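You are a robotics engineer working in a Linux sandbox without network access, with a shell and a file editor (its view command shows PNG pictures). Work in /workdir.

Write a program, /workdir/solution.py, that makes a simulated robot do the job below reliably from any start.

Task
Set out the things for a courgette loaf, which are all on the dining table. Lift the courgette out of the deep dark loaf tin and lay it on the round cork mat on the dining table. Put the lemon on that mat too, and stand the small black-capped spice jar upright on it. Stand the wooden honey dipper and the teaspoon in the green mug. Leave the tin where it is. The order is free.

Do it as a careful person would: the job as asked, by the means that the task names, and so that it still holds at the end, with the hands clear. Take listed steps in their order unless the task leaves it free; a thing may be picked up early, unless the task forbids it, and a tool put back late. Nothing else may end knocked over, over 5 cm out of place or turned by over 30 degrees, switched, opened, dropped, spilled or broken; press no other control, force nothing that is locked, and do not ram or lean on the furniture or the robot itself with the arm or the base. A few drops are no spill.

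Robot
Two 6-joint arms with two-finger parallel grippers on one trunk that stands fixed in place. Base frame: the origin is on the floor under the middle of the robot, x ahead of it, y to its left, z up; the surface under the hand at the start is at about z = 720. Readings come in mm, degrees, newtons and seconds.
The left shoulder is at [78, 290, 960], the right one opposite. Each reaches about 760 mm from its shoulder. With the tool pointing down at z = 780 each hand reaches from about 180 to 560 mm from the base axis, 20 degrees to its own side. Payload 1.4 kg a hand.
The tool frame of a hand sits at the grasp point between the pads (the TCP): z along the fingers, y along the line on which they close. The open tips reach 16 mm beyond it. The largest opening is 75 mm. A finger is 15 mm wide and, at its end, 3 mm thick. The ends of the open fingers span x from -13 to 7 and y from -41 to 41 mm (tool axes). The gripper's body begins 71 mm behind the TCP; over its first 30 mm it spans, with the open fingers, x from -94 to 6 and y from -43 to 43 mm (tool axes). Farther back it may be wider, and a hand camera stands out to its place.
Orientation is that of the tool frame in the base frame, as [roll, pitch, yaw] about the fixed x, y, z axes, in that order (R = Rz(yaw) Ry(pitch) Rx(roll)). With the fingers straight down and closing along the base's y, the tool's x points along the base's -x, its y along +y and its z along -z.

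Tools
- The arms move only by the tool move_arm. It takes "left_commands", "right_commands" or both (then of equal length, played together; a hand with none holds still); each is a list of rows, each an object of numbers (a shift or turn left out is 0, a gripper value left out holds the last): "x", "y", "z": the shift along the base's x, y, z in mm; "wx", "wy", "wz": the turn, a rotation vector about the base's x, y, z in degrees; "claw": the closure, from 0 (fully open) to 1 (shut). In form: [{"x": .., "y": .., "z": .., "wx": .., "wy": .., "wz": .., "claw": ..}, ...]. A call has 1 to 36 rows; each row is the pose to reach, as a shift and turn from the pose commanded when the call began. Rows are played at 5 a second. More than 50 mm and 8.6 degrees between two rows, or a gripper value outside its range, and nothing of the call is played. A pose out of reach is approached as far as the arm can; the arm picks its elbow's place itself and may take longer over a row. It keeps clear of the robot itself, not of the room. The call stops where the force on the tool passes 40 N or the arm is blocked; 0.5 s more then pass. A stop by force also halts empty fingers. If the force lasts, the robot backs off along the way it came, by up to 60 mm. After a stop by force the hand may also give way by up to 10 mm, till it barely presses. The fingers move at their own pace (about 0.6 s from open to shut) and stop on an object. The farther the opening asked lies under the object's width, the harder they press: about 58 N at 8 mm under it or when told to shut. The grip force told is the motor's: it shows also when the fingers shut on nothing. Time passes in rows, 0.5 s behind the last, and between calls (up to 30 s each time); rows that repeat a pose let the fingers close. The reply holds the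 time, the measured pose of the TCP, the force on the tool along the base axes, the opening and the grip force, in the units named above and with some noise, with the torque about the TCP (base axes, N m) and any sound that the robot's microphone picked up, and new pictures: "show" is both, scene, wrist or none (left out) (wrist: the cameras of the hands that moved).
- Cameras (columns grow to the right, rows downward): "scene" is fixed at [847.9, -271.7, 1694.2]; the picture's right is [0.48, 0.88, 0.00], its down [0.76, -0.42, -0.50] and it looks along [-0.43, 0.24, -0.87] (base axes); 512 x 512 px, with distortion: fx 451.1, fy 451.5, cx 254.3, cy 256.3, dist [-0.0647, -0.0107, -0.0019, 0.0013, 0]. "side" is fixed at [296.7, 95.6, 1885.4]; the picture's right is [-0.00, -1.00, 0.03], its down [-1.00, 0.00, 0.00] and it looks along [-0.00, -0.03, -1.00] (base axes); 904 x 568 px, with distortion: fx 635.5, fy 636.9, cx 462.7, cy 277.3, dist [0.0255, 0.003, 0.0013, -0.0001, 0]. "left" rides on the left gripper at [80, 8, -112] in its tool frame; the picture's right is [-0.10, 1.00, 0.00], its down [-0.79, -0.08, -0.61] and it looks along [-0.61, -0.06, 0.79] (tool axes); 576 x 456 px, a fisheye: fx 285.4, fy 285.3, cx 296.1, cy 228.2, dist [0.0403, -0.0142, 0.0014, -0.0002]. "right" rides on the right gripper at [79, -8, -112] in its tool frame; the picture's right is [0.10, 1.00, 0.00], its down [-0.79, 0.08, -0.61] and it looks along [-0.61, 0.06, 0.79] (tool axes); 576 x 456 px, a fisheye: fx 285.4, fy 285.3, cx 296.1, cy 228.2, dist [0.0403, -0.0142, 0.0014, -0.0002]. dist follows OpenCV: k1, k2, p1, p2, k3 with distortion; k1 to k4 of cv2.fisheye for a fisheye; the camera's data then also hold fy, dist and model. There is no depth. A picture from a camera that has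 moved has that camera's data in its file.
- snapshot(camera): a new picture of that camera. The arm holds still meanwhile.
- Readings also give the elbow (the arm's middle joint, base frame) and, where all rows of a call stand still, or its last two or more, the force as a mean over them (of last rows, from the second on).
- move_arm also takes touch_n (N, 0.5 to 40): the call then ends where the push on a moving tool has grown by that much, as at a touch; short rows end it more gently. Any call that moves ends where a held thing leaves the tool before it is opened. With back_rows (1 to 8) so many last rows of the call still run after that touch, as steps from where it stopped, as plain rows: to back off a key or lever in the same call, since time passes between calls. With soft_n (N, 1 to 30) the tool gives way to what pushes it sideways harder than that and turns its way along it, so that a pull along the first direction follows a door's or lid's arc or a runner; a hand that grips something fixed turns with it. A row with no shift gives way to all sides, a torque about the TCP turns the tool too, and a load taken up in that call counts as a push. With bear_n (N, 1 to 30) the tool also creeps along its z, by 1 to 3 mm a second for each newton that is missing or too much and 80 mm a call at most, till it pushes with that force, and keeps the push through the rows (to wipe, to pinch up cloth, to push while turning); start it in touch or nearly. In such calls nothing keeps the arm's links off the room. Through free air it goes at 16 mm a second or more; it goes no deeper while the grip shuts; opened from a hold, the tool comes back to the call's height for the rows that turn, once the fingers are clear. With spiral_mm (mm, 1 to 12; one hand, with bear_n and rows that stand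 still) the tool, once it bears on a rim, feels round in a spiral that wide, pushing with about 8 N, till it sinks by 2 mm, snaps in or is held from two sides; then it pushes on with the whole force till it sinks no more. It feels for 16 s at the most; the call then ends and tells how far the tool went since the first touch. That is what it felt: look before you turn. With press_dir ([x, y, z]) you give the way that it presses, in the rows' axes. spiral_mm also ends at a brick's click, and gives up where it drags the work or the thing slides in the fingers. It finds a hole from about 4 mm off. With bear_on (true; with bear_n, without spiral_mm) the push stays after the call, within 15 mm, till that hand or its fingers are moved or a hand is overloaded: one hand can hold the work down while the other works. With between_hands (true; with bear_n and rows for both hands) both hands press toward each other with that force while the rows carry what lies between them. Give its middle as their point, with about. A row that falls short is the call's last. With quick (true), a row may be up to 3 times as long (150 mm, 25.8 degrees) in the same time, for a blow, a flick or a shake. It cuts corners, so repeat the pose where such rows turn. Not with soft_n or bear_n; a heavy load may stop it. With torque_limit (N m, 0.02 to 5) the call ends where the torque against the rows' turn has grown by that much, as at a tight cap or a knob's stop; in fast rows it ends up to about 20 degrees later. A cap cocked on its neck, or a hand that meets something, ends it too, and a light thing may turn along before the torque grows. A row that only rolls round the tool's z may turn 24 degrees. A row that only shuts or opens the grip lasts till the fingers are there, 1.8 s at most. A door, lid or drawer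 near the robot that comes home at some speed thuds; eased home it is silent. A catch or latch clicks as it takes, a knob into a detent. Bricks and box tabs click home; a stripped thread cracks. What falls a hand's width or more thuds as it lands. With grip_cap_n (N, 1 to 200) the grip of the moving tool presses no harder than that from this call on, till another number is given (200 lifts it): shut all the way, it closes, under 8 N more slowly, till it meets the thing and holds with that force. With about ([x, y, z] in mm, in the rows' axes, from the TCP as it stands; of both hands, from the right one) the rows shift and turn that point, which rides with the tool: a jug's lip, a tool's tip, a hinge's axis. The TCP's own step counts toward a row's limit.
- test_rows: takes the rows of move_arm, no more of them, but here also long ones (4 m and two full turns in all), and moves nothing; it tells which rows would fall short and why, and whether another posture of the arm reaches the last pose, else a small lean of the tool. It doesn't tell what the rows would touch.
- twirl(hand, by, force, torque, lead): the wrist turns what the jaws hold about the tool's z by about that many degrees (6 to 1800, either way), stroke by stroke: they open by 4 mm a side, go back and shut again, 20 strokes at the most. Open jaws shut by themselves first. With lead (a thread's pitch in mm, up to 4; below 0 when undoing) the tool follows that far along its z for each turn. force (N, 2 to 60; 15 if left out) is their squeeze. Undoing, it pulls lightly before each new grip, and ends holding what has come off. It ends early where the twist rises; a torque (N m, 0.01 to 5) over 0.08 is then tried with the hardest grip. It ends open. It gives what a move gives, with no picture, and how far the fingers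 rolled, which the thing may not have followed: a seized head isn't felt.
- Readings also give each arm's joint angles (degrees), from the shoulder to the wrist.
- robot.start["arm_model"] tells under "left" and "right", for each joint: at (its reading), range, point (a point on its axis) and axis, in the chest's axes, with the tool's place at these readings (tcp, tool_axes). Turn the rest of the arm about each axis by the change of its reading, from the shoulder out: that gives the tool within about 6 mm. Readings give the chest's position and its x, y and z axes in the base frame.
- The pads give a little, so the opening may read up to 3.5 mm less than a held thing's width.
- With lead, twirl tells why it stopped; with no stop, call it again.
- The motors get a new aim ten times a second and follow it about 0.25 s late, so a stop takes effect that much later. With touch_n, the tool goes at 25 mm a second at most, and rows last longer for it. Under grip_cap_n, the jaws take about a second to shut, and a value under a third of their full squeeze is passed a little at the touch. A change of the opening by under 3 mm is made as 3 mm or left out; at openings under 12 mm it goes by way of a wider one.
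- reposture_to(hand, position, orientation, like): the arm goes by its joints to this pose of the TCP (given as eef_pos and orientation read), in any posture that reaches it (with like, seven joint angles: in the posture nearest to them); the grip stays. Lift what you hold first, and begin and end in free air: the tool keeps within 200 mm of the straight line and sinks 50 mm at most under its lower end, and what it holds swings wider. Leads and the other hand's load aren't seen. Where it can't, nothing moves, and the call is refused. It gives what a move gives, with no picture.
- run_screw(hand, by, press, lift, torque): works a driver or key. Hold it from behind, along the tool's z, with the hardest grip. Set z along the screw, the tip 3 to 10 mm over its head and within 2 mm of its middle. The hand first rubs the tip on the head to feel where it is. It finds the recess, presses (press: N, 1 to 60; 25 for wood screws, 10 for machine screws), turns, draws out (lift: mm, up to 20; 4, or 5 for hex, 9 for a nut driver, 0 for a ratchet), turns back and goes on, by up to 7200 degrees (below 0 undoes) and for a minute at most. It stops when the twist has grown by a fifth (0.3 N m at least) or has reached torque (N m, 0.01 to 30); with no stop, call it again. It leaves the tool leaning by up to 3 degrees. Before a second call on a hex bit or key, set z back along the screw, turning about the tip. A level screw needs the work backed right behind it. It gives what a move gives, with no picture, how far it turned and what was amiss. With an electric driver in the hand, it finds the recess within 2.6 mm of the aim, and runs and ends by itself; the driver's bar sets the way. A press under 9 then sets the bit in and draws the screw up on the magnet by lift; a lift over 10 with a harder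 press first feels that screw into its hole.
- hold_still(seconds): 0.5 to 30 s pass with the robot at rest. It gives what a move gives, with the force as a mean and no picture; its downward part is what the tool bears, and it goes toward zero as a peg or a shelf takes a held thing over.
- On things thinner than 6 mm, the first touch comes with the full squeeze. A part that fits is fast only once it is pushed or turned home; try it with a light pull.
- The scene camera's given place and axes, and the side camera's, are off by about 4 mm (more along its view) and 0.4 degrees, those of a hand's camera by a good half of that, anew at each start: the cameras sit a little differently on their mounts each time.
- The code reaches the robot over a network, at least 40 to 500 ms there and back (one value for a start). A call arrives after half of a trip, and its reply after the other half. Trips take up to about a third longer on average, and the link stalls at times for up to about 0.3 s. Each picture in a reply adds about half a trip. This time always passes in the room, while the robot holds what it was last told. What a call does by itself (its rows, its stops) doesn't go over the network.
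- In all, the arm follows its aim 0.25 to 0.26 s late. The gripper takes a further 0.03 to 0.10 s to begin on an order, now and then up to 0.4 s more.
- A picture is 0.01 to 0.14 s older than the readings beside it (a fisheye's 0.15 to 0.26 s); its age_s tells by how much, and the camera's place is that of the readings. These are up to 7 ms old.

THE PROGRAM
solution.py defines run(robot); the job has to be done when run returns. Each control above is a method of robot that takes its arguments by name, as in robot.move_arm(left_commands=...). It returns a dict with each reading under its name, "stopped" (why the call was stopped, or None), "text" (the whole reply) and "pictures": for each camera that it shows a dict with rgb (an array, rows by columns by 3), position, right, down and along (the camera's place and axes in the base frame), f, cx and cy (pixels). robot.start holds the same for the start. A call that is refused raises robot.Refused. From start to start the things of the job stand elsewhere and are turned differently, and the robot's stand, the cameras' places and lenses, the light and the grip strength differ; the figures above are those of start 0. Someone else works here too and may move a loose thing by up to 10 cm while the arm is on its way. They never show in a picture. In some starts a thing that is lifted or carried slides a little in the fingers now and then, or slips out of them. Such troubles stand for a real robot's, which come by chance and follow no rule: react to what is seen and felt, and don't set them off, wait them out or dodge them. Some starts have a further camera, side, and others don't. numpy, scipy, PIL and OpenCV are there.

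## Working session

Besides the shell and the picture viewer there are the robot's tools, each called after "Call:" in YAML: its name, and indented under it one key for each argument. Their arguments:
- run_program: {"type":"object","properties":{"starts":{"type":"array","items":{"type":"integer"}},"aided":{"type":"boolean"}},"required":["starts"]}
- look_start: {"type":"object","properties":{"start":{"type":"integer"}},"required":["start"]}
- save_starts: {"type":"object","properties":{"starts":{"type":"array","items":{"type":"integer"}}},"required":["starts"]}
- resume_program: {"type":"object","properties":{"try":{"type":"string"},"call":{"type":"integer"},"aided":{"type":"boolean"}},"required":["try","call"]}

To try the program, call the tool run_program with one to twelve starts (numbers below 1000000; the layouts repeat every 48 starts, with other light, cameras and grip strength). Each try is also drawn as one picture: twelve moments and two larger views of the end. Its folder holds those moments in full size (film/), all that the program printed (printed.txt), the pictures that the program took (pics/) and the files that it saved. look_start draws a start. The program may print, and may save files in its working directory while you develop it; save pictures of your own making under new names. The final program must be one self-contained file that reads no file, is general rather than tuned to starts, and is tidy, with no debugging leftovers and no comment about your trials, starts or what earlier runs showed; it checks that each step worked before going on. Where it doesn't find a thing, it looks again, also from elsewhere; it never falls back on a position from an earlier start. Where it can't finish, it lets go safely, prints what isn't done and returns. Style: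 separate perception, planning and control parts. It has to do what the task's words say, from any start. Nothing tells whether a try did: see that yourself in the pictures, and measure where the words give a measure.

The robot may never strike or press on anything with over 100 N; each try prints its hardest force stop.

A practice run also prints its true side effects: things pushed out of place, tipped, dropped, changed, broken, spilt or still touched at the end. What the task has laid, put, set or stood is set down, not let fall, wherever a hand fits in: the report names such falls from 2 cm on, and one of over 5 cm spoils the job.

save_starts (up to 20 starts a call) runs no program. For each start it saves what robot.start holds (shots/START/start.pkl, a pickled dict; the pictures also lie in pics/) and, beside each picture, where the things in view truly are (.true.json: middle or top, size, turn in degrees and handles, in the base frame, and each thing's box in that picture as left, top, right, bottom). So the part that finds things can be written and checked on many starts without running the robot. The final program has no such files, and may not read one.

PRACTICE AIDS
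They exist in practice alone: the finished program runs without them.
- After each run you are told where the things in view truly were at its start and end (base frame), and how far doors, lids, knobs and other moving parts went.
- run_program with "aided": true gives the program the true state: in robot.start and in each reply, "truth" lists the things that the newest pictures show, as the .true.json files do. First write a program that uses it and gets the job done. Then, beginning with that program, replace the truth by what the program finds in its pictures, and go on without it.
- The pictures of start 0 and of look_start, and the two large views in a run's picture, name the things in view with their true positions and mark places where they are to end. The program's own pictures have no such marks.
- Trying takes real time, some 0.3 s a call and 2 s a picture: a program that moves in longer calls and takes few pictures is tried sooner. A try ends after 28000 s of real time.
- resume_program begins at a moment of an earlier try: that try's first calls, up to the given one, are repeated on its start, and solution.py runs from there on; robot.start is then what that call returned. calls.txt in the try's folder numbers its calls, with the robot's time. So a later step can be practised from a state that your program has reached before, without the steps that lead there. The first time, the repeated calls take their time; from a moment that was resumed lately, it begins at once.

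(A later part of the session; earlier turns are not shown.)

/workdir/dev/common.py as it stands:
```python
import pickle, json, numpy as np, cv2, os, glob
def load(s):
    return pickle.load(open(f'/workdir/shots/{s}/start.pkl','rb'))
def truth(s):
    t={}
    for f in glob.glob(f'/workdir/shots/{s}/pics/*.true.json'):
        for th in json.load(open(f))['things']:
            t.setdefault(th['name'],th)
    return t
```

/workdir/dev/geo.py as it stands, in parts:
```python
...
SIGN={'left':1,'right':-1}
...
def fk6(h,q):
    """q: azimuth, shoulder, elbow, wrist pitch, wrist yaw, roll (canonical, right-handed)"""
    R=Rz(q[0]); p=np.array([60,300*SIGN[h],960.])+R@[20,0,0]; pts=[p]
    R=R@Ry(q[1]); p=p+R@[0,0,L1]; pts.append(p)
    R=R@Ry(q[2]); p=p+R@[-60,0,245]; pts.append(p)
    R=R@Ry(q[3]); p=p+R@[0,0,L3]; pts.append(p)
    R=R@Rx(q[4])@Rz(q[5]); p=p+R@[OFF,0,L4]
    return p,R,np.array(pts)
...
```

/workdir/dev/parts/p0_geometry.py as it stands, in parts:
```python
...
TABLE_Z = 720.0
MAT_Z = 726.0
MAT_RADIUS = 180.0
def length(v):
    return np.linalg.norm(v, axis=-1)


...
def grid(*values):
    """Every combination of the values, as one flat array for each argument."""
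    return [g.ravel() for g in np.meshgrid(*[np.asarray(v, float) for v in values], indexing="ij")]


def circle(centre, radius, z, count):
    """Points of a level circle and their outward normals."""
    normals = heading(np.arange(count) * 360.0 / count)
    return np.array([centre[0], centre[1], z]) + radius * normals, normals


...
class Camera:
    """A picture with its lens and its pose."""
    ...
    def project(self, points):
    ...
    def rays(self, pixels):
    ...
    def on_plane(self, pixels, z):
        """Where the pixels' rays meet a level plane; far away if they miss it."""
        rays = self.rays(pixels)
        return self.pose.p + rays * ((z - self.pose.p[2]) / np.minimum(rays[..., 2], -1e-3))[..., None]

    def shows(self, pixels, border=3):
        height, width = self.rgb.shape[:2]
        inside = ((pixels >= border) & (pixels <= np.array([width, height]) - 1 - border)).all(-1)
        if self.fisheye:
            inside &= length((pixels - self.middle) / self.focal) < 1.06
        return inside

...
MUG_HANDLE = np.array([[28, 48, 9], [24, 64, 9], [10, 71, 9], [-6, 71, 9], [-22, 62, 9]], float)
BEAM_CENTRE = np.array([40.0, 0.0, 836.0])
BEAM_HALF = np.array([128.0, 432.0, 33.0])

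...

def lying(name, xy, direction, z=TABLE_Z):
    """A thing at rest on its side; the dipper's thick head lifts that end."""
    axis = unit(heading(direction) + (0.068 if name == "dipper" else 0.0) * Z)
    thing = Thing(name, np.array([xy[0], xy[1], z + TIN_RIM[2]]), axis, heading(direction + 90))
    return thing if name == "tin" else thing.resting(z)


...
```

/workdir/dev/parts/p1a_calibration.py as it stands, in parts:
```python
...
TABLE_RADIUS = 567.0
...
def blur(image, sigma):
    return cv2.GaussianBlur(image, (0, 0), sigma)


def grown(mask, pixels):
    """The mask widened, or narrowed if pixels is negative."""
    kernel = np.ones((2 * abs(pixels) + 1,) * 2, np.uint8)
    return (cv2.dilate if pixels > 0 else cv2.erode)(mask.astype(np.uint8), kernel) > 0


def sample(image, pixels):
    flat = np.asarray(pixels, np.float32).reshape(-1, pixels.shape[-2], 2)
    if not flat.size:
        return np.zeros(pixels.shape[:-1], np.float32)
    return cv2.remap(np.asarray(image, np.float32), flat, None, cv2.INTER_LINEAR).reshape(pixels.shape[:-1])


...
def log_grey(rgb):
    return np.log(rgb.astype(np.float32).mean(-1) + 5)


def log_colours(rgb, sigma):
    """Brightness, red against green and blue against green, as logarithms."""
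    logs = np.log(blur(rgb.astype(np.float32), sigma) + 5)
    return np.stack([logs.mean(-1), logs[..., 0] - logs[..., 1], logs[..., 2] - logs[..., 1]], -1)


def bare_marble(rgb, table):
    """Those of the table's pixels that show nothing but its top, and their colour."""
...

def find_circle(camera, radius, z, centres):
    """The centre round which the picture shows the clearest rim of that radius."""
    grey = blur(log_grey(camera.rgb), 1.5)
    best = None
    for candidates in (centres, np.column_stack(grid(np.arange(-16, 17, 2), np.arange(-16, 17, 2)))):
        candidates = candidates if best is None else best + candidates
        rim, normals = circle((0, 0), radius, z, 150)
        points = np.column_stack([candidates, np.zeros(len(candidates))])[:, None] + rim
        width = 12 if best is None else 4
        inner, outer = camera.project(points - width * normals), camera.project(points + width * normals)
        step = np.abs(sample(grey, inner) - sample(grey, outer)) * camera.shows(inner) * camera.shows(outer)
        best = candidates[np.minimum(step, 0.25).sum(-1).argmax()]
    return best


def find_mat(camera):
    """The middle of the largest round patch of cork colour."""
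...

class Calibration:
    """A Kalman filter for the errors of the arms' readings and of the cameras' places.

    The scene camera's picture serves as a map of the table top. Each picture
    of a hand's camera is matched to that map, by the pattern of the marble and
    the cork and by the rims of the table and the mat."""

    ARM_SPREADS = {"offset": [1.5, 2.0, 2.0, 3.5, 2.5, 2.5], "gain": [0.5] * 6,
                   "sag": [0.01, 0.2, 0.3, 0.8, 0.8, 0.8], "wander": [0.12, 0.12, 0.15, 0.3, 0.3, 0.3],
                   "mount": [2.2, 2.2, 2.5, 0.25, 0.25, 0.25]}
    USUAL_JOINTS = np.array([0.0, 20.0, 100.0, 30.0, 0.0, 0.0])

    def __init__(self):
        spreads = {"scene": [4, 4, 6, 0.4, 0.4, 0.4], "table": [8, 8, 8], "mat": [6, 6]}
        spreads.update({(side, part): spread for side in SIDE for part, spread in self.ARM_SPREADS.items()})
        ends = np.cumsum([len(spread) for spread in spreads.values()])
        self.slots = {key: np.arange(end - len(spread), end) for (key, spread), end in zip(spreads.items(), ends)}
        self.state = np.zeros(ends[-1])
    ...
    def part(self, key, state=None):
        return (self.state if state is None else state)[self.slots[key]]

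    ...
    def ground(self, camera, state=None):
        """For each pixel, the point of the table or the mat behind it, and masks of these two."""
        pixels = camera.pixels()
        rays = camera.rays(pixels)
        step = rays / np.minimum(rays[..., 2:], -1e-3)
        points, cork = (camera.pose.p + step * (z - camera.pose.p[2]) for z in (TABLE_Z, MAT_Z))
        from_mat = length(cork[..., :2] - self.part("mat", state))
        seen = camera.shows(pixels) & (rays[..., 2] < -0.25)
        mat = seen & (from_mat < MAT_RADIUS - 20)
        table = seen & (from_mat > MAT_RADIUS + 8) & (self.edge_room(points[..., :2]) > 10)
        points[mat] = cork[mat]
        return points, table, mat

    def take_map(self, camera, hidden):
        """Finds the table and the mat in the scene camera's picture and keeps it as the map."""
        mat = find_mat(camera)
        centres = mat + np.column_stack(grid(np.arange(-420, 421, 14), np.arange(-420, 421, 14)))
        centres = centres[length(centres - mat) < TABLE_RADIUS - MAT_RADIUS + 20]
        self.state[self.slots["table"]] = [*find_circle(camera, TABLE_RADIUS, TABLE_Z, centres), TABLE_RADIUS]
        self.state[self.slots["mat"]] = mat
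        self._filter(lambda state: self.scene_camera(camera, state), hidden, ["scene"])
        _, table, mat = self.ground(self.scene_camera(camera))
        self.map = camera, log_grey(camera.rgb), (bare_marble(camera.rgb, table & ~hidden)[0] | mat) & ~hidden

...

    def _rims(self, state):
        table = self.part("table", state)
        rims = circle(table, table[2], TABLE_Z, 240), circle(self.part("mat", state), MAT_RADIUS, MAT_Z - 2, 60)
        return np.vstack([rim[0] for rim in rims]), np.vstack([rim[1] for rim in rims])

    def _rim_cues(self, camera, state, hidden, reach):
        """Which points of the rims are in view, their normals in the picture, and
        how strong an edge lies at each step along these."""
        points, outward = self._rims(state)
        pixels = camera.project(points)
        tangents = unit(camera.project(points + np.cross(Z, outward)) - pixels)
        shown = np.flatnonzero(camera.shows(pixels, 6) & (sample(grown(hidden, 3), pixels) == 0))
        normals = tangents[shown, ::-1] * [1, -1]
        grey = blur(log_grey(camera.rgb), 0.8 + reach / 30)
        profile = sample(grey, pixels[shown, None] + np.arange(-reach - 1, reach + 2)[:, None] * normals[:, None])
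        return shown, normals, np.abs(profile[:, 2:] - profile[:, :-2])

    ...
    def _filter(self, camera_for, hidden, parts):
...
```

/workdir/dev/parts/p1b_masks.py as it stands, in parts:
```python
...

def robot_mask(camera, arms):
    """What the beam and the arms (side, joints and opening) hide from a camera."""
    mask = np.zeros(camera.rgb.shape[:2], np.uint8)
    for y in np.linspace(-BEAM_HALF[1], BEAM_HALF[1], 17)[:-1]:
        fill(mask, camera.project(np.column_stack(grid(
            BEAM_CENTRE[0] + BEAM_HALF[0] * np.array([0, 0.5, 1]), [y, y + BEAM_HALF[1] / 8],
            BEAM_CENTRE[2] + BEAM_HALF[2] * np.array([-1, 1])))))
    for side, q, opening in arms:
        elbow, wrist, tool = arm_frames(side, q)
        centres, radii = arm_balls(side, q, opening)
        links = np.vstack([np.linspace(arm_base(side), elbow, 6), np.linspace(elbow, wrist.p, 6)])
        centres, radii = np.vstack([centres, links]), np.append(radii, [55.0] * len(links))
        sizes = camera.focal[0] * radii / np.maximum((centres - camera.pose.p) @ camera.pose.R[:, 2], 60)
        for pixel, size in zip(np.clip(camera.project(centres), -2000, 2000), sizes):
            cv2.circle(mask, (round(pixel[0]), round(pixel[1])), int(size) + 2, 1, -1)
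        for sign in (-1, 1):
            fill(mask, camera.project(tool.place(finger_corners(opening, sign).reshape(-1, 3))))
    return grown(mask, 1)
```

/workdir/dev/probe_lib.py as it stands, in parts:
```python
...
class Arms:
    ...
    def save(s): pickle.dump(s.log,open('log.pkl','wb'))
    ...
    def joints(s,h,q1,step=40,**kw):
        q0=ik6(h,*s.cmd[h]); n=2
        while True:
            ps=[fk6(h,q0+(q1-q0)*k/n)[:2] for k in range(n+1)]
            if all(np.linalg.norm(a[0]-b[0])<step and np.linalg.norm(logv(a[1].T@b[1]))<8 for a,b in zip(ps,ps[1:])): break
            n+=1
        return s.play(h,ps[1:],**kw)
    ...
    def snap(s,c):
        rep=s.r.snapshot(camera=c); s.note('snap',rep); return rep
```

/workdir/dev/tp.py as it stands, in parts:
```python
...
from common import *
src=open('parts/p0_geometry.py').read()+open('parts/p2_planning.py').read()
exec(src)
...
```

```bash
cd /workdir/dev; cat > tb.py <<'E'
import sys,time,pickle
from common import *
exec(''.join(open('parts/'+f).read() for f in ('p0_geometry.py','p1a_calibration.py','p1b_masks.py')))
np.set_printoptions(precision=1,suppress=True,linewidth=200)
# accumulate edge energy over (x,z) for lines along y, and over (y,z) for the ends
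xs=np.arange(130,200,1.);zs=np.arange(780,890,1.);acc=np.zeros((2,len(zs),len(xs)))
ys=np.arange(-400,401,20.)
for s in range(60):
    st=load(s)
    for k,c in enumerate(('scene','side')):
        if c not in st['pictures']: continue
        cam=Camera(st['pictures'][c]); g=blur(log_grey(cam.rgb),.7)
        gx=cv2.Sobel(g,-1,1,0)/8; gy=cv2.Sobel(g,-1,0,1)/8
        Xs,Zs,Ys=np.meshgrid(xs,zs,ys); uv=cam.project(np.stack([Xs,Ys,Zs],-1))
        e=np.minimum(sample(np.hypot(gx,gy),uv),.15)*cam.shows(uv)
        acc[k]+=np.median(e,-1)
a=acc[0]+acc[1]
for z0,z1 in ((790,830),(850,885)):
    m=(zs>z0)&(zs<z1); j,i=np.unravel_index(a[m].argmax(),a[m].shape); print(xs[i],zs[m][j])
im=np.hstack([cv2.resize((255*b/b.max())[::-1],None,fx=6,fy=6,interpolation=0) for b in (acc[0],acc[1],a)])
cv2.imwrite('a.png',im)
E
python3 tb.py
```

```text
163.0 797.0
164.0 862.0[ WARN:0@4.266] global loadsave.cpp:1063 imwrite_ Unsupported depth image for selected encoder is fallbacked to CV_8U.
```

View /workdir/dev/a.png

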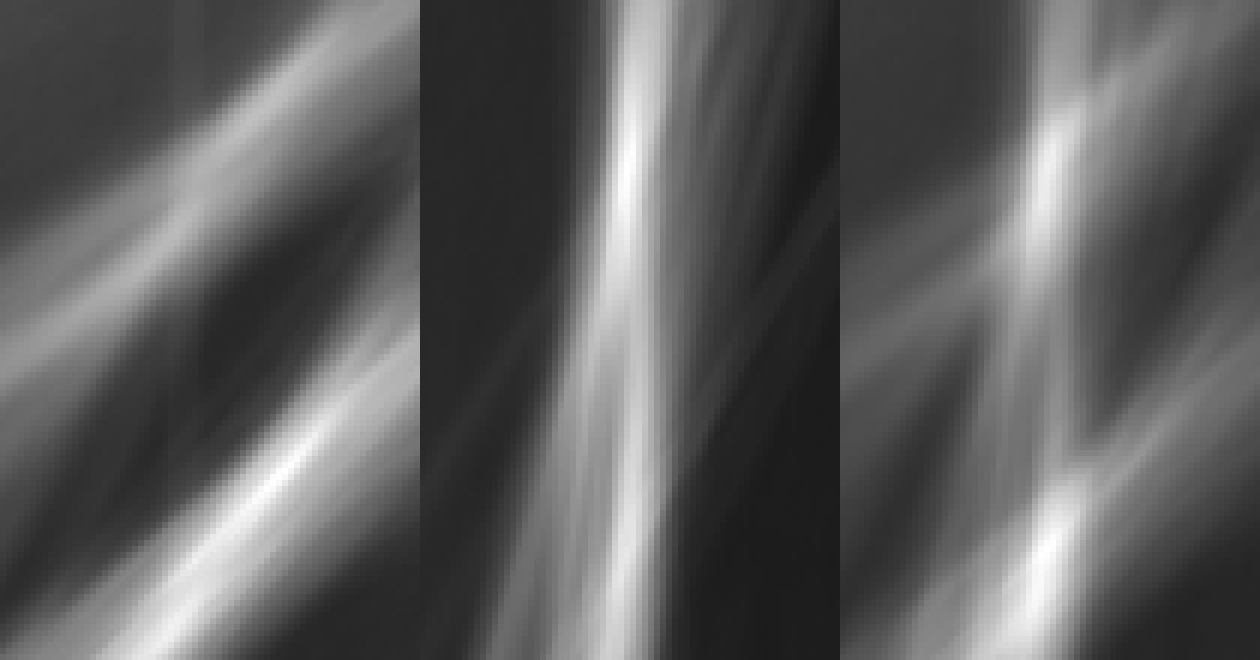

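```bash
cd /workdir/dev; python3 - <<'E'
s=open('parts/p0_geometry.py').read()
s=s.replace('''BEAM_CENTRE = np.array([40.0, 0.0, 836.0])
BEAM_HALF = np.array([128.0, 432.0, 33.0])''','''BEAM_CENTRE = np.array([45.0, 0.0, 830.0])
BEAM_HALF = np.array([120.0, 431.0, 30.0])''')
s=s.replace('''def lying(name''','''def behind_beam(eye, points):
    """Whether the beam that carries the arms stands between the eye and the points."""
    way = points - eye + 1e-9
    first, second = ((BEAM_CENTRE + sign * (BEAM_HALF - 1) - eye) / way for sign in (-1, 1))
    enters, leaves = np.minimum(first, second).max(-1), np.maximum(first, second).min(-1)
    return (enters < leaves) & (enters < 1) & (leaves > 0)


def lying(name''')
open('parts/p0_geometry.py','w').write(s)
s=open('parts/p1a_calibration.py').read()
a=s.index('def find_circle'); b=s.index('class Calibration')
s=s[:a]+'''def find_disc(camera, inside, radius, z):
    """The centre of the level disc that covers a mask best, refined on the picture's edges."""
    x, y = np.meshgrid(np.arange(-400.0, 1800, 8), np.arange(-1200.0, 1200, 8))
    pixels = camera.project(np.stack([x, y, np.full_like(x, z)], -1))
    votes = (2 * sample(inside, pixels) - 1) * camera.shows(pixels)
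    span = 8 * np.arange(-(radius // 8) - 6, radius // 8 + 7)
    away = np.hypot(*np.meshgrid(span, span))
    kernel = np.where(away < radius, 1.0, np.where(away < radius + 45, -1.5, 0.0))
    best = cv2.filter2D(votes, -1, kernel, borderType=cv2.BORDER_CONSTANT).argmax()
    centres = np.column_stack(grid(x.flat[best] + np.arange(-24, 25, 2), y.flat[best] + np.arange(-24, 25, 2), [0]))
    rim, normals = circle((0, 0), radius, z, 150)
    inner, outer = (camera.project(centres[:, None] + rim + side * normals) for side in (-4, 4))
    grey = blur(log_grey(camera.rgb), 1.5)
    step = np.abs(sample(grey, inner) - sample(grey, outer)) * camera.shows(inner) * camera.shows(outer)
    return centres[np.minimum(step, 0.25).sum(-1).argmax(), :2]


def find_mat_and_table(camera):
    """The middle of the round patch of cork, and that of the round top on which it lies."""
    colours = log_colours(camera.rgb, 2.0)
    warmth = colours[..., 1] - colours[..., 2]
    warmth = warmth - np.percentile(warmth, 15)
    mat = find_disc(camera, (warmth > 0.22) & (warmth < 0.7), MAT_RADIUS - 3, MAT_Z)
    from_mat = length(camera.on_plane(camera.pixels(), MAT_Z)[..., :2] - mat)
    white = bare_marble(camera.rgb, (from_mat > MAT_RADIUS + 10) & (from_mat < MAT_RADIUS + 50))[1]
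    marble = (length(colours[..., 1:] - white[1:]) < 0.055) & (colours[..., 0] > white[0] - 0.5)
    return mat, find_disc(camera, marble | (from_mat < MAT_RADIUS + 10), TABLE_RADIUS, TABLE_Z)


'''+s[b:]
a=s.index('        mat = find_mat(camera)'); b=s.index('        self._filter(lambda state: self.scene_camera')
s=s[:a]+'''        mat, table = find_mat_and_table(camera)
        self.state[self.slots["table"]] = [*table, TABLE_RADIUS]
        self.state[self.slots["mat"]] = mat
'''+s[b:]
s=s.replace('''        seen = camera.shows(pixels) & (rays[..., 2] < -0.25)
''','''        seen = camera.shows(pixels) & (rays[..., 2] < -0.25) & ~behind_beam(camera.pose.p, points)
''')
a=s.index('    def _rims(self'); b=s.index('    def _rim_cues')
s=s[:a]+'''    def _rims(self, state):
        """Points on the rims of the table and the mat and on the beam's front edges, with their normals."""
        table = self.part("table", state)
        beam = BEAM_CENTRE + BEAM_HALF * np.column_stack(grid([1], np.linspace(-0.95, 0.95, 30), [-1, 1]))
        rims = (circle(table, table[2], TABLE_Z, 240), circle(self.part("mat", state), MAT_RADIUS, MAT_Z - 2, 60),
                (beam, np.tile(X, (len(beam), 1))))
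        return np.vstack([rim[0] for rim in rims]), np.vstack([rim[1] for rim in rims])

'''+s[b:]
s=s.replace('''        shown = np.flatnonzero(camera.shows(pixels, 6) & (sample(grown(hidden, 3), pixels) == 0))
''','''        covered = (sample(grown(hidden, 3), pixels) > 0) | behind_beam(camera.pose.p, points)
        shown = np.flatnonzero(camera.shows(pixels, 6) & ~covered)
''')
s=s.replace('''"mount": [2.2, 2.2, 2.5, 0.25, 0.25, 0.25]}''','''"mount": [2.2, 2.2, 2.5, 0.25, 0.25, 0.25]}''')
open('parts/p1a_calibration.py','w').write(s)
s=open('parts/p1b_masks.py').read()
a=s.index('    for y in np.linspace(-BEAM'); b=s.index('    for side, q, opening in arms')
s=s[:a]+s[b:]
s=s.replace('What the beam and the arms','What the arms').replace('def robot_mask','def arms_mask')
open('parts/p1b_masks.py','w').write(s)
E
sed -i 's/robot_mask/arms_mask/g' tc.py;  python3 tc.py maps | awk '{printf "%s | ", $0; if (NR%2==0) print ""}'; python3 tc.py 004_start1;  python3 tc.py 006_start10; python3 tc.py 005_start1 | tail -28
```

```text
0 [-0.3  4.4] [1.6 3.6 0.6] [-1.6 -2.3 -1.5  0.4 -0.2 -0. ] 3.1 0.3 | 1 [-2.2  0.9] [-1.8 -0.3  0.5] [ 1.   0.   5.1  0.1 -0.1  0.2] 3.5 0.3 | 
2 [-2.6 -7.9] [ -5.5 -11.3  -4.4] [-1.2  1.4 -7.7  0.2 -0.1 -0.1] 3.3 0.3 | 3 [-5.9 -6.9] [-6.1 -8.7 -2. ] [-1.8  0.6  8.1 -0.1 -0.1 -0.2] 3.2 0.3 | 
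4 [-7.6 -7.5] [-8.6 -9.4 -3.2] [-0.9  0.9  4.5 -0.1 -0.1 -0.1] 3.8 0.3 | 5 [-0.6  1.6] [1.5 2.6 2.3] [-0.9 -1.5  2.8  0.4 -0.  -0.2] 3.0 0.3 | 
6 [ -2.8 -11.6] [ -6.6 -15.1  -5.6] [-1.7  0.3  2.6 -0.  -0.  -0.1] 3.2 0.3 | 7 [-6.1 -0.5] [-7.8 -2.6 -3.4] [-0.4  0.1  2.9 -0.1  0.   0. ] 3.0 0.3 | 
8 [-3.4  4. ] [-4.2  2.3 -1.3] [ 1.3 -0.4 -1.7  0.1  0.3 -0. ] 3.3 0.3 | 9 [-6.7 12.9] [-7.5 14.5 -0.5] [ 2.7 -1.2 10.8 -0.3  0.2  0.2] 3.2 0.3 | 
10 [-3.3  5.1] [-1.6  5.9  1.5] [-1.4 -0.5  7.6  0.2 -0.1 -0.2] 3.8 0.3 | 11 [-3.   1.1] [-4.6 -0.4 -1.6] [ 0.6 -0.3  7.4 -0.  -0.1  0. ] 3.5 0.3 | 
12 [-0.  -9.2] [ -2.4 -10.   -0.9] [-1.5  0.6  2.8  0.1 -0.2 -0.2] 2.9 0.3 | 13 [-2.1 -4.2] [-4.6 -5.4 -1.8] [-0.6  0.2  0.2  0.1 -0.  -0.2] 3.3 0.3 | 
14 [-3.  -4.6] [-2.7 -6.  -0.3] [-1.5 -1.1  6.4  0.1 -0.  -0.2] 2.9 0.3 | 15 [-2.  -9.6] [ -2.6 -10.3  -0.7] [-0.7  0.9  1.3  0.2 -0.2 -0. ] 2.9 0.3 | 
16 [-3.2  3.5] [-3.2  3.1 -0.5] [ 0.2 -1.5  4.1  0.   0.2  0. ] 3.3 0.3 | 17 [-2.9 -0.5] [-3.7 -1.9 -1.9] [-0.4 -0.  -2.8  0.1 -0.   0. ] 3.1 0.3 | 
18 [-2.   0.1] [-3.5 -0.6 -2. ] [-1.3  0.   2.   0.  -0.2 -0.1] 3.0 0.3 | 19 [-2.5 10.1] [-1.9 10.8  0.9] [-0.6 -1.3  0.   0.1 -0.1  0.1] 3.0 0.3 | 
20 [-0.8 16.3] [ 0.8 16.4  0.9] [ 1.6 -2.  -4.8  0.4  0.3  0. ] 3.1 0.3 | 21 [-3.8  4.8] [-3.6  4.  -1. ] [-0.4 -0.1 -0.6  0.1 -0.  -0. ] 2.8 0.3 | 
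22 [-6.1  1.7] [-4.1 -0.  -0.5] [-1.3 -1.3  6.  -0.  -0.1 -0.2] 3.2 0.3 | 23 [-2.7  5.6] [-0.1  5.5  1.8] [ 0.3 -1.7  3.2  0.1  0.   0.1] 2.5 0.3 | 
24 [ -2.5 -10.5] [ -2.3 -11.6  -0.3] [-0.9 -2.1  6.2 -0.  -0.  -0.2] 3.1 0.3 | 25 [-5.8  2.7] [-6.8  1.7 -1.8] [-1.1  0.1 10.3 -0.3 -0.1  0.4] 2.7 0.3 | 
26 [-3.4  1.6] [-2.6  0.9 -1.3] [-0.6 -0.   5.9  0.1 -0.1  0.1] 3.0 0.3 | 27 [-1.8  3.2] [-1.7  2.3 -0.6] [-1.6 -1.3  6.5  0.2 -0.1 -0.1] 3.0 0.3 | 
28 [-8.6 -2.7] [-6.  -2.2 -1. ] [ 0.4  2.2  1.8 -0.1 -0.1  0.1] 3.9 0.2 | 29 [-2.7 -4.8] [-1.4 -3.6  1.3] [-0.7 -0.9  6.2  0.2  0.   0.1] 3.6 0.3 | 
30 [-7.9  0.1] [-2.7 -1.7  1.6] [ 0.9  0.5  3.7 -0.1 -0.   0. ] 3.6 0.3 | 31 [ 3.  -4.6] [ 6.6 -5.6  4.8] [-2.4 -2.4  6.  -0.1 -0.   0.2] 3.6 0.3 | 
32 [-2.8  1.6] [-3.3  0.3 -1.9] [ 0.3 -1.1 -1.8  0.1  0.1 -0.1] 3.2 0.3 | 33 [-3.  -1.9] [-0.5 -3.1  2.8] [ 0.2 -3.2  1.7  0.1  0.2 -0.6] 3.5 0.3 | 
34 [-6.6  7. ] [-8.8  4.9 -4.9] [ 0.2  0.9 -3.8 -0.1 -0.2  0.3] 3.3 0.3 | 35 [-5.4  4.3] [-6.2  4.4 -1.4] [ 0.2 -0.2  7.1 -0.1  0.1  0.2] 3.4 0.3 | 
36 [-0.1  4.8] [-3.1  4.5 -0.8] [ 1.  -1.2 -0.9  0.1  0.2  0. ] 3.4 0.3 | 37 [-2.   5.4] [-1.6  5.7  0.3] [ 0.9 -2.2  5.9 -0.1  0.1  0.4] 3.2 0.3 | 
38 [-1.7  5.9] [-1.9  4.4 -2. ] [ 3.2 -0.7 -6.8  0.1  0.2 -0. ] 3.1 0.3 | 39 [-5.4  6.2] [-5.6  3.8 -2.3] [ 0.6 -2.   3.1 -0.   0.  -0.2] 3.1 0.3 | 
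40 [-3.2  0.5] [-2.9  0.2 -0.6] [-0.5 -0.8  8.6 -0.  -0.1  0. ] 3.2 0.3 | 41 [-1.3 -3.8] [-1.1 -3.1  1.5] [-0.4  1.4  5.7 -0.1 -0.2 -0. ] 3.1 0.3 | 
42 [-3.2 -6.1] [ 1.7 -4.3  3.4] [-1.  -2.3  6.9 -0.1  0.  -0.2] 3.6 0.3 | 43 [-3.   2.8] [-2.9  2.6 -0. ] [ 0.5 -0.3  3.6  0.1 -0.1  0.1] 3.1 0.3 | 
44 [-1.8 -4.9] [-0.4 -6.   1.2] [-0.5 -1.1  0.3  0.2  0.  -0.4] 2.7 0.3 | 45 [-5.7  1.2] [-5.2  0.1 -1. ] [-0.2 -0.1  8.3 -0.1  0.1 -0.1] 2.8 0.3 | 
46 [-9.8  6.5] [-2.9  6.4  1.8] [ 0.9  1.7  0.9  0.  -0.1 -0. ] 3.5 0.3 | 47 [-3.8 10. ] [-5.3 10.9 -1.7] [ 0.7  0.1  2.1 -0.1  0.   0.4] 3.1 0.3 | 
48 [-2.1  4.4] [-1.6  6.   1.5] [-0.2 -0.8  4.3  0.1  0.   0.3] 3.9 0.3 | 49 [1.  0.1] [1.1 1.6 1. ] [ 1.4 -2.2 -1.4  0.1  0.2 -0.4] 3.5 0.3 | 
50 [-5.2  4.2] [-3.9  3.5  0.1] [-0.4  0.2  6.9 -0.1  0.   0.1] 2.9 0.3 | 51 [-1.1 -7.5] [-3.5 -7.2 -1.2] [-2.1  1.  -2.7  0.4 -0.4 -0.2] 3.3 0.3 | 
52 [ 4.4 -0.6] [3.2 2.3 3.5] [-0.4 -0.8  1.8  0.3  0.  -0. ] 3.9 0.3 | 53 [-7.  2.] [-6.   1.1 -1. ] [-0.8  0.2  7.2 -0.1 -0.1  0. ] 3.6 0.3 | 
54 [-2.6  0.9] [ 0.8 -0.9  2.6] [ 1.6 -3.1 -4.4  0.3  0.2 -0.2] 3.9 0.3 | 55 [ 2.3 -5.3] [ 4.4 -3.6  4.9] [-0.5 -1.1  1.3  0.5  0.1 -0.3] 4.2 0.3 | 
56 [-2.9 10.3] [-1.  9.  0.] [ 1.2 -0.  10.6 -0.  -0.1 -0.2] 3.2 0.3 | 57 [-2.9  1.8] [-4.2  2.6 -0.9] [-1.8 -1.9  0.6  0.1 -0.1  0.2] 3.4 0.3 | 
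58 [-6.4  4.3] [-8.   3.9 -2.2] [-0.4  0.4  6.6 -0.2 -0.   0.4] 3.3 0.3 | 59 [-1.9 -6.5] [-1.5 -5.4  1.1] [-1.9 -0.5  3.2  0.2 -0.3 -0.1] 3.4 0.3 | 
l True jump [-8.2  0.8  3.7] [ 0.2 -0.1 -1.1] vs old [-0.6 -0.   1.5] [-0.1  0.1  0.1] mat [-2.3 -0.2] 0.8
l True jump [  2.4  -2.8 -10.3] [ 0.5 -0.4  0.1] vs old [-1.1 -0.2  1.2] [ 0.   0.1 -0.1] mat [-2.6 -0.5] 0.8
l True jump [-2.5 -0.7 -0.1] [-0.1  0.1 -0.2] vs old [-0.6 -2.2  0.7] [-0.   0.   0.1] mat [-2.3 -1. ] 0.7
l True jump [ 0.6  0.8 -0.8] [ 0.2 -0.3 -0.1] vs old [-0.9  2.4  1. ] [-0.   0.1 -0.2] mat [-2.7  0.4] 0.6
l True jump [-0.  -0.7 -0.1] [-0.3  0.  -0.2] vs old [-0.5  0.4  0.5] [ 0.  -0.  -0.1] mat [-2.7  0.6] 0.4
l True jump [-0.1  0.5  0.3] [0.1 0.1 0.1] vs old [-1.5 -1.1 -0.2] [ 0.1 -0.1  0. ] mat [-2.8  0.6] 0.4
l True jump [ 1.7  0.4 -1. ] [0.2 0.3 0.1] vs old [-1.   1.5 -0.1] [-0.1 -0.  -0. ] mat [-1.7  1.9] 0.6
l True jump [ 0.9  1.  -0.9] [ 0.4 -0.1 -0.1] vs old [-0.3  2.7  1.6] [ 0.   0.1 -0.1] mat [-1.8  2.2] 0.5
l True jump [-0.2 -0.2  0.2] [-0.2 -0.1 -0.3] vs old [-0.2  1.2  1.2] [ 0.   0.  -0.1] mat [-1.8  2. ] 0.4
l True jump [-0.3 -0.1  0.7] [-0.2  0.  -0.1] vs old [0.5 0.7 0.4] [ 0.  -0.  -0.1] mat [-1.8  2.1] 0.4
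l True jump [-0.3 -0.1  0.2] [-0.1 -0.  -0.1] vs old [0.2 0.7 0.1] [ 0.2 -0.1 -0.2] mat [-1.8  1.9] 0.3
l True jump [ 0.6 -0.3  0. ] [ 0.  -0.2 -0.2] vs old [0.2 2.6 1.3] [ 0.   0.  -0.2] mat [-2.   2.1] 0.4
l True jump [ 0.7 -0.6  0.1] [-0.3 -0.2 -0.2] vs old [0.6 1.4 0.4] [ 0.  -0.  -0.2] mat [-2.1  2. ] 0.4
l True jump [ 0.3  0.1 -0.2] [-0.  -0.2  0.1] vs old [-0.   1.3  0.4] [ 0.  -0.1 -0.2] mat [-2.1  2.1] 0.4
r True jump [ 3.   1.5 -1.3] [-3.5  1.6  0.9] vs old [-1.7  1.   0.7] [-0.  -0.  -0.1] mat [-2.1  1.7] 0.7
r True jump [ 1.5 -2.5  8.5] [-0.5  0.5 -0. ] vs old [-0.4 -0.2 -1.1] [-0.  -0.1 -0.1] mat [-2.3  1.4] 0.6
r True jump [ 9.1 -3.8  1.3] [-1.5 -0.1 -0.5] vs old [-5.3  0.1 -1.2] [-0.1 -0.7 -0.2] mat [-2.1  0.1] 0.6
r True jump [ 0.6 -0.4  1.9] [-0.  -0.2  0. ] vs old [-0.5 -0.5 -0.2] [ 0.  -0.1 -0.2] mat [-2.1 -0.1] 0.7
r False jump [-0.  0. -0.] [-0.  0. -0.] vs old [-4.5  2.1 -1.5] [ 0.2 -0.8 -0.2] mat [-2.1 -0.1] 0.4
r True jump [0.1 3.2 3. ] [ 0.6 -0.4 -0. ] vs old [-1.9 -3.7  1.5] [ 0.5 -0.1 -0.2] mat [-2.2 -0.7] 0.7
r True jump [ 1.4 -1.  -0.2] [-0.3 -0.5  0.3] vs old [-1.3  0.1  1. ] [-0.   0.  -0.3] mat [-2.4 -0.8] 0.4
r True jump [0.1 0.3 1. ] [ 0.4 -0.1 -0.3] vs old [-3.  -2.   0.2] [ 0.1 -0.2 -0.2] mat [-2.5 -1.2] 0.6
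r True jump [-2.8  0.  -4.6] [ 0.3  1.8 -0.5] vs old [-2.  -2.  -0.9] [-0.1 -0.2 -0.3] mat [-3.1 -1.5] 0.8
r True jump [0.4 0.5 0.4] [-0.   0.4  0.2] vs old [-3.  -2.4 -0.3] [ 0.1 -0.2 -0.3] mat [-3.1 -1.7] 0.5
r True jump [ 1.2 -0.3  2.5] [-0.1 -0.5 -0.4] vs old [-2.  -3.4  0.4] [ 0.1 -0.  -0.3] mat [-3.1 -1.9] 0.5
r True jump [ 0.1 -0.6  2.1] [ 0.7 -0.2 -0.4] vs old [-5.2 -2.8 -0.8] [ 0.  -0.5 -0.3] mat [-3.3 -2.4] 0.6
r True jump [ 1.3  0.4 -0.6] [-0.1 -0.5 -0.3] vs old [-2.9 -5.1  2.5] [ 0.5  0.1 -0.2] mat [-3.6 -3.5] 0.5
r True jump [-0.9  2.4 -2.3] [ 0.8 -0.1 -0.6] vs old [-4.4 -5.8  2.6] [ 0.1  0.2 -0.1] mat [-3.9 -4.5] 0.5
scene [-10.8   4.2   6.7   0.2   0.3   0.6]
table [778.7 -57.2 568. ]
mat [ 556.1 -284.5]
('left', 'offset') [-0.8 -1.3  0.1 -0.4  0.6  0.9]
('left', 'gain') [-0.4  0.1  0.2 -0.1 -0.2  0. ]
('left', 'sag') [ 0.  -0.1 -0.1 -0.2 -0.1  0. ]
('left', 'wander') [ 0.  -0.  -0.  -0.1  0.2 -0.1]
('left', 'mount') [ 0.7  0.4 -0.   0.   0.2  0.2]
('right', 'offset') [ 0.6  1.3 -2.3  3.2  2.  -2.6]
('right', 'gain') [-1.1  0.5  0.7  0.8  0.2  0.2]
('right', 'sag') [-0.   0.  -0.1 -0.3  0.1 -0. ]
('right', 'wander') [ 0.   0.   0.1 -0.2 -0.3  0.8]
('right', 'mount') [ 0.3 -3.4  3.1  0.1 -0.3 -0.3]
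l True jump [ 3.9  0.7 11.1] [ 0.9  5.  -0.2] vs old [-2.7  8.6 -0.3] [ 0.1 -0.8 -0.3] mat [-4.4  3.6] 0.8
l True jump [ 6.  -2.8 -3.4] [-0.2  1.  -0. ] vs old [0.2 6.9 1.1] [ 0.1 -0.1 -0.3] mat [-4.8  2.4] 1.2
l True jump [-0.4  9.7 -1.1] [0.4 1.3 0.2] vs old [-1.1  9.   0.7] [ 0.1 -0.1 -0.2] mat [-5.1  5.4] 1.1
l True jump [-11.9   2.   -8.1] [0.1 1.1 0.4] vs old [-4.3  7.8  0.9] [ 0.1  0.1 -0. ] mat [-6.1  5.9] 0.8
l True jump [-0.9  1.8  0. ] [ 0.2  0.1 -0.2] vs old [-5.   6.9  0.1] [ 0.  -0.   0.1] mat [-6.   5.8] 0.7
l True jump [-0.  -0.2  0.1] [ 0.3 -0.  -0.4] vs old [-6.5  8.2  0.2] [-0.  -0.2  0. ] mat [-6.4  6.2] 1.0
l False jump [-0.  0. -0.] [-0.  0.  0.] vs old [-6.8  0.5  2.2] [-0.5  0.   0.7] mat [-6.4  6.2] 0.8
l False jump [-0.  0. -0.] [-0.  0.  0.] vs old [-13.   -3.2   0.9] [-0.1 -0.1  1.1] mat [-6.4  6.2] 1.0
l True jump [-0.5  1.  -2.2] [ 0.4 -0.5 -0.3] vs old [-8.6  3.2  2.8] [0.3 0.1 0.3] mat [-7.6  5.6] 0.8
l False jump [-0.  0. -0.] [-0.  0.  0.] vs old [-5.2  7.   7. ] [-0.1  0.3 -0.1] mat [-7.6  5.6] 0.7
scene [ 1.7 -7.3 15.9 -0.  -0.4 -0.6]
table [722.4 -42.1 567.8]
mat [ 502.4 -274.4]
('left', 'offset') [-0.2  2.9 -3.7  6.5 -1.3 -0.1]
('left', 'gain') [-1.  -0.5  0.5  0.3  0.1 -0.2]
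('left', 'sag') [ 0.   0.  -0.1 -0.5  0.  -0. ]
('left', 'wander') [ 0.  0. -0. -0. -0.  0.]
('left', 'mount') [ 3.2  2.1 -1.1 -0.1  0.1 -0. ]
('right', 'offset') [0. 0. 0. 0. 0. 0.]
('right', 'gain') [0. 0. 0. 0. 0. 0.]
('right', 'sag') [0. 0. 0. 0. 0. 0.]
('right', 'wander') [0. 0. 0. 0. 0. 0.]
('right', 'mount') [0. 0. 0. 0. 0. 0.]
r True jump [-0.1  0.1  0.6] [-0.  0.  0.] vs old [-3.3 -0.8 -0.4] [ 0.1 -0.4  0.1] mat [-3.6  0.8] 0.7
r True jump [ 6.  -8.4 -0.8] [-0.9 -0.2  0.2] vs old [-4.6 -5.4  0.4] [ 0.1 -0.3  0.2] mat [-3.6 -3.3] 1.0
l True jump [ 1.4 -2.2  2.1] [-0.6 -1.8 -0.3] vs old [-2.2 -2.5  0.4] [-0.   0.  -0.1] mat [-3.8 -2.9] 0.8
r True jump [ 3.1 -5.6 -0.6] [-0.7 -0.   0.2] vs old [-3.2 -5.2  1.1] [-0.2  0.1  0.1] mat [-4.  -5.4] 1.1
l True jump [-1.  -0.6 -0.5] [-0.   0.   0.1] vs old [-1.5 -4.9 -0.2] [-0.   0.1 -0.1] mat [-4.1 -5.2] 0.6
r True jump [ 1.7 -3.1 -0.2] [-0.4  0.   0.4] vs old [-4.8 -4.3  0.8] [-0.4 -0.2  0. ] mat [-4.5 -5.2] 0.8
l True jump [-0.6 -0.3 -0.3] [-0.  -0.   0.1] vs old [-2.7 -5.8 -0.8] [-0.1  0.  -0.1] mat [-4.6 -5.1] 0.8
r True jump [ 0.6 -0.5 -0.8] [-0.4  0.1  0.3] vs old [-4.1 -6.1  0.6] [-0.  -0.1  0. ] mat [-4.8 -5.3] 1.1
l True jump [-0.4 -0.2 -0.2] [-0.  0.  0.] vs old [-3.3 -6.6 -1.1] [-0.1 -0.  -0. ] mat [-4.8 -5.3] 0.7
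r True jump [-1.7 -1.1 -0.1] [-0.3 -0.   0.8] vs old [-3.5 -7.8  0.3] [0.3 0.  0. ] mat [-4.8 -5.2] 1.1
l True jump [-0.2 -0.2 -0.1] [-0. -0.  0.] vs old [-3.7 -6.5 -1.1] [-0.1  0.  -0. ] mat [-4.9 -5.2] 0.6
r True jump [ 0.5 -0.7  0.2] [-0.3 -0.2 -0. ] vs old [-4.7 -7.1 -0.8] [ 0.  -0.2  0.1] mat [-4.9 -5.4] 0.6
l True jump [-0.2 -0.2 -0.1] [ 0. -0.  0.] vs old [-4.1 -6.4 -1.6] [-0.1 -0.   0. ] mat [-4.9 -5.4] 0.5
r True jump [ 0.7 -0.6 -0.4] [-0.3 -0.   0.1] vs old [-4.3 -5.7  0.7] [-0.1 -0.1  0.1] mat [-5.  -5.5] 1.4
l True jump [-0.2 -0.1 -0.1] [-0.  0.  0.] vs old [-3.7 -6.6 -1.1] [-0.1 -0.  -0. ] mat [-5.  -5.5] 0.5
scene [-8.   4.5  8.   0.2  0.1  0.2]
table [775.4 -55.4 567.3]
mat [ 555.  -285.5]
('left', 'offset') [-0.8 -1.3  0.9 -2.7  0.4 -1.1]
('left', 'gain') [ 0.   0.   0.  -0.   0.  -0.1]
('left', 'sag') [ 0.   0.1 -0.1  0.   0.  -0. ]
('left', 'wander') [-0. -0.  0.  0.  0. -0.]
('left', 'mount') [-0.7 -0.6  1.7  0.   0.1  0.1]
('right', 'offset') [ 0.   1.7 -1.8  2.2  2.3 -3.7]
('right', 'gain') [-1.1 -0.8 -0.2 -0.4  0.   0. ]
('right', 'sag') [ 0.   0.1 -0.2 -0.   0.  -0. ]
('right', 'wander') [-0.   0.1  0.1 -0.1  0.2 -0.1]
('right', 'mount') [ 2.5  2.  -2.1  0.   0.1 -0. ]
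```

```bash
cd /workdir/dev; cat > probe4.py <<'E'
def run(robot):
    np.set_printoptions(precision=1,suppress=True)
    A=Arms(robot)
    park={h:np.array([SIGN[h]*60,-5,95,80,0,0.]) for h in SIGN}
    for h in SIGN:
        r=A.joints(h,park[h],tag='park')
    A.snap('scene'); A.snap('side')
    h='right'
    q0=np.array([25,25,90,50,0,0.])
    A.joints(h,q0,tag='view'); A.snap(h)
    for j,vals in ((0,(15,35,15,0,-20,-40,-20,0)),(1,(8,0,-15,-25,-15,0)),(2,(10,0,-15,-30,-15,0)),(3,(15,30,15,0,-20,-35,0)),(4,(20,45,20,0,-20,-45,-20,0)),(5,(50,100,50,0,-50,-100,-50,0))):
        for v in vals:
            q=q0.copy(); q[j]+=v; A.joints(h,q,tag='view'); A.snap(h)
    A.save()
E
python3 - <<'E'
from geo import *
for d in ([0]*6,[0,8,0,0,0,0],[0,0,10,0,0,0],[0,0,0,30,0,0],[0,0,0,0,45,0]):
    print(fk6('right',np.array([25,25,90,50,0,0.])+d)[0])
E
cat geo.py probe_lib.py probe4.py > ../solution.py
```

```text
[ 421.31519215 -131.51595889  906.60223483]
[ 411.24004421 -136.21407753  854.42160909]
[ 371.57866266 -154.70848348  864.6677129 ]
[ 308.58098664 -184.08478226  929.3783108 ]
[ 459.58620355 -243.41815244  953.65068742]
```

Call:
run_program:
  starts: [1,10,3]
  aided: true

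```text
start 1: the program ran to its end; ended at 91 s after 92 calls; force stops 0; side effects: none; picture: runs/007_start1/film.png
truly, at the start (base frame, mm): courgette middle [420.0, 60.0, 747.0], turned -90.0 degrees; round place mat middle [560.0, -280.0, 723.0], turned -90.0 degrees; lemon middle [247.0, -62.0, 748.0], turned 176.0 degrees; jar of cinnamon middle [619.0, -17.0, 762.0], turned 71.0 degrees; honey dipper middle [585.0, 236.0, 732.0], turned 50.0 degrees; stoneware mug middle [659.0, 105.0, 764.0], turned 12.0 degrees; teaspoon middle [319.0, 78.0, 727.0], turned -83.0 degrees; loaf tin middle [420.0, 60.0, 755.0], turned -90.0 degrees
truly, at the end (base frame, mm): courgette middle [420.0, 60.0, 747.0], turned -90.0 degrees; round place mat middle [560.0, -280.0, 723.0], turned -90.0 degrees; lemon middle [247.0, -62.0, 748.0], turned 176.0 degrees; jar of cinnamon middle [619.0, -17.0, 762.0], turned 71.0 degrees; honey dipper middle [585.0, 236.0, 732.0], turned 50.0 degrees; stoneware mug middle [659.0, 105.0, 764.0], turned 12.0 degrees; teaspoon middle [319.0, 78.0, 727.0], turned -83.0 degrees; loaf tin middle [420.0, 60.0, 755.0], turned -90.0 degrees; orange middle [750.0, 0.0, 755.0], turned -90.0 degrees

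start 10: the program ran to its end; ended at 74 s after 92 calls; force stops 0; side effects: none; picture: runs/007_start10/film.png
truly, at the start (base frame, mm): courgette middle [370.0, 60.0, 747.0], turned -90.0 degrees; round place mat middle [510.0, -280.0, 723.0], turned -90.0 degrees; lemon middle [241.0, -97.0, 748.0], turned -120.0 degrees; jar of cinnamon middle [522.0, -61.0, 762.0], turned 180.0 degrees; honey dipper middle [369.0, 287.0, 732.0], turned 56.0 degrees; stoneware mug middle [604.0, 142.0, 764.0], turned 75.0 degrees; teaspoon middle [212.0, 58.0, 727.0], turned -72.0 degrees; loaf tin middle [370.0, 60.0, 755.0], turned -90.0 degrees
truly, at the end (base frame, mm): courgette middle [370.0, 60.0, 747.0], turned -90.0 degrees; round place mat middle [510.0, -280.0, 723.0], turned -90.0 degrees; lemon middle [241.0, -97.0, 748.0], turned -120.0 degrees; jar of cinnamon middle [522.0, -61.0, 762.0], turned 180.0 degrees; honey dipper middle [369.0, 287.0, 732.0], turned 56.0 degrees; stoneware mug middle [604.0, 142.0, 764.0], turned 75.0 degrees; teaspoon middle [212.0, 58.0, 727.0], turned -72.0 degrees; loaf tin middle [370.0, 60.0, 755.0], turned -90.0 degrees; orange middle [700.0, 0.0, 755.0], turned -90.0 degrees

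start 3: the program ran to its end; ended at 102 s after 92 calls; force stops 0; side effects: none; picture: runs/007_start3/film.png
truly, at the start (base frame, mm): courgette middle [420.0, 60.0, 747.0], turned -90.0 degrees; round place mat middle [560.0, -280.0, 723.0], turned -90.0 degrees; lemon middle [324.0, -158.0, 748.0], turned -177.0 degrees; jar of cinnamon middle [599.0, -21.0, 762.0], turned 41.0 degrees; honey dipper middle [608.0, 296.0, 732.0], turned -162.0 degrees; stoneware mug middle [631.0, 145.0, 764.0], turned 87.0 degrees; teaspoon middle [286.0, 63.0, 727.0], turned 105.0 degrees; loaf tin middle [420.0, 60.0, 755.0], turned -90.0 degrees
truly, at the end (base frame, mm): courgette middle [420.0, 60.0, 747.0], turned -90.0 degrees; round place mat middle [560.0, -280.0, 723.0], turned -90.0 degrees; lemon middle [324.0, -158.0, 748.0], turned -177.0 degrees; jar of cinnamon middle [599.0, -21.0, 762.0], turned 41.0 degrees; honey dipper middle [608.0, 296.0, 732.0], turned -162.0 degrees; stoneware mug middle [631.0, 145.0, 764.0], turned 87.0 degrees; teaspoon middle [286.0, 63.0, 727.0], turned 105.0 degrees; loaf tin middle [420.0, 60.0, 755.0], turned -90.0 degrees; orange middle [750.0, 0.0, 755.0], turned -90.0 degrees
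```

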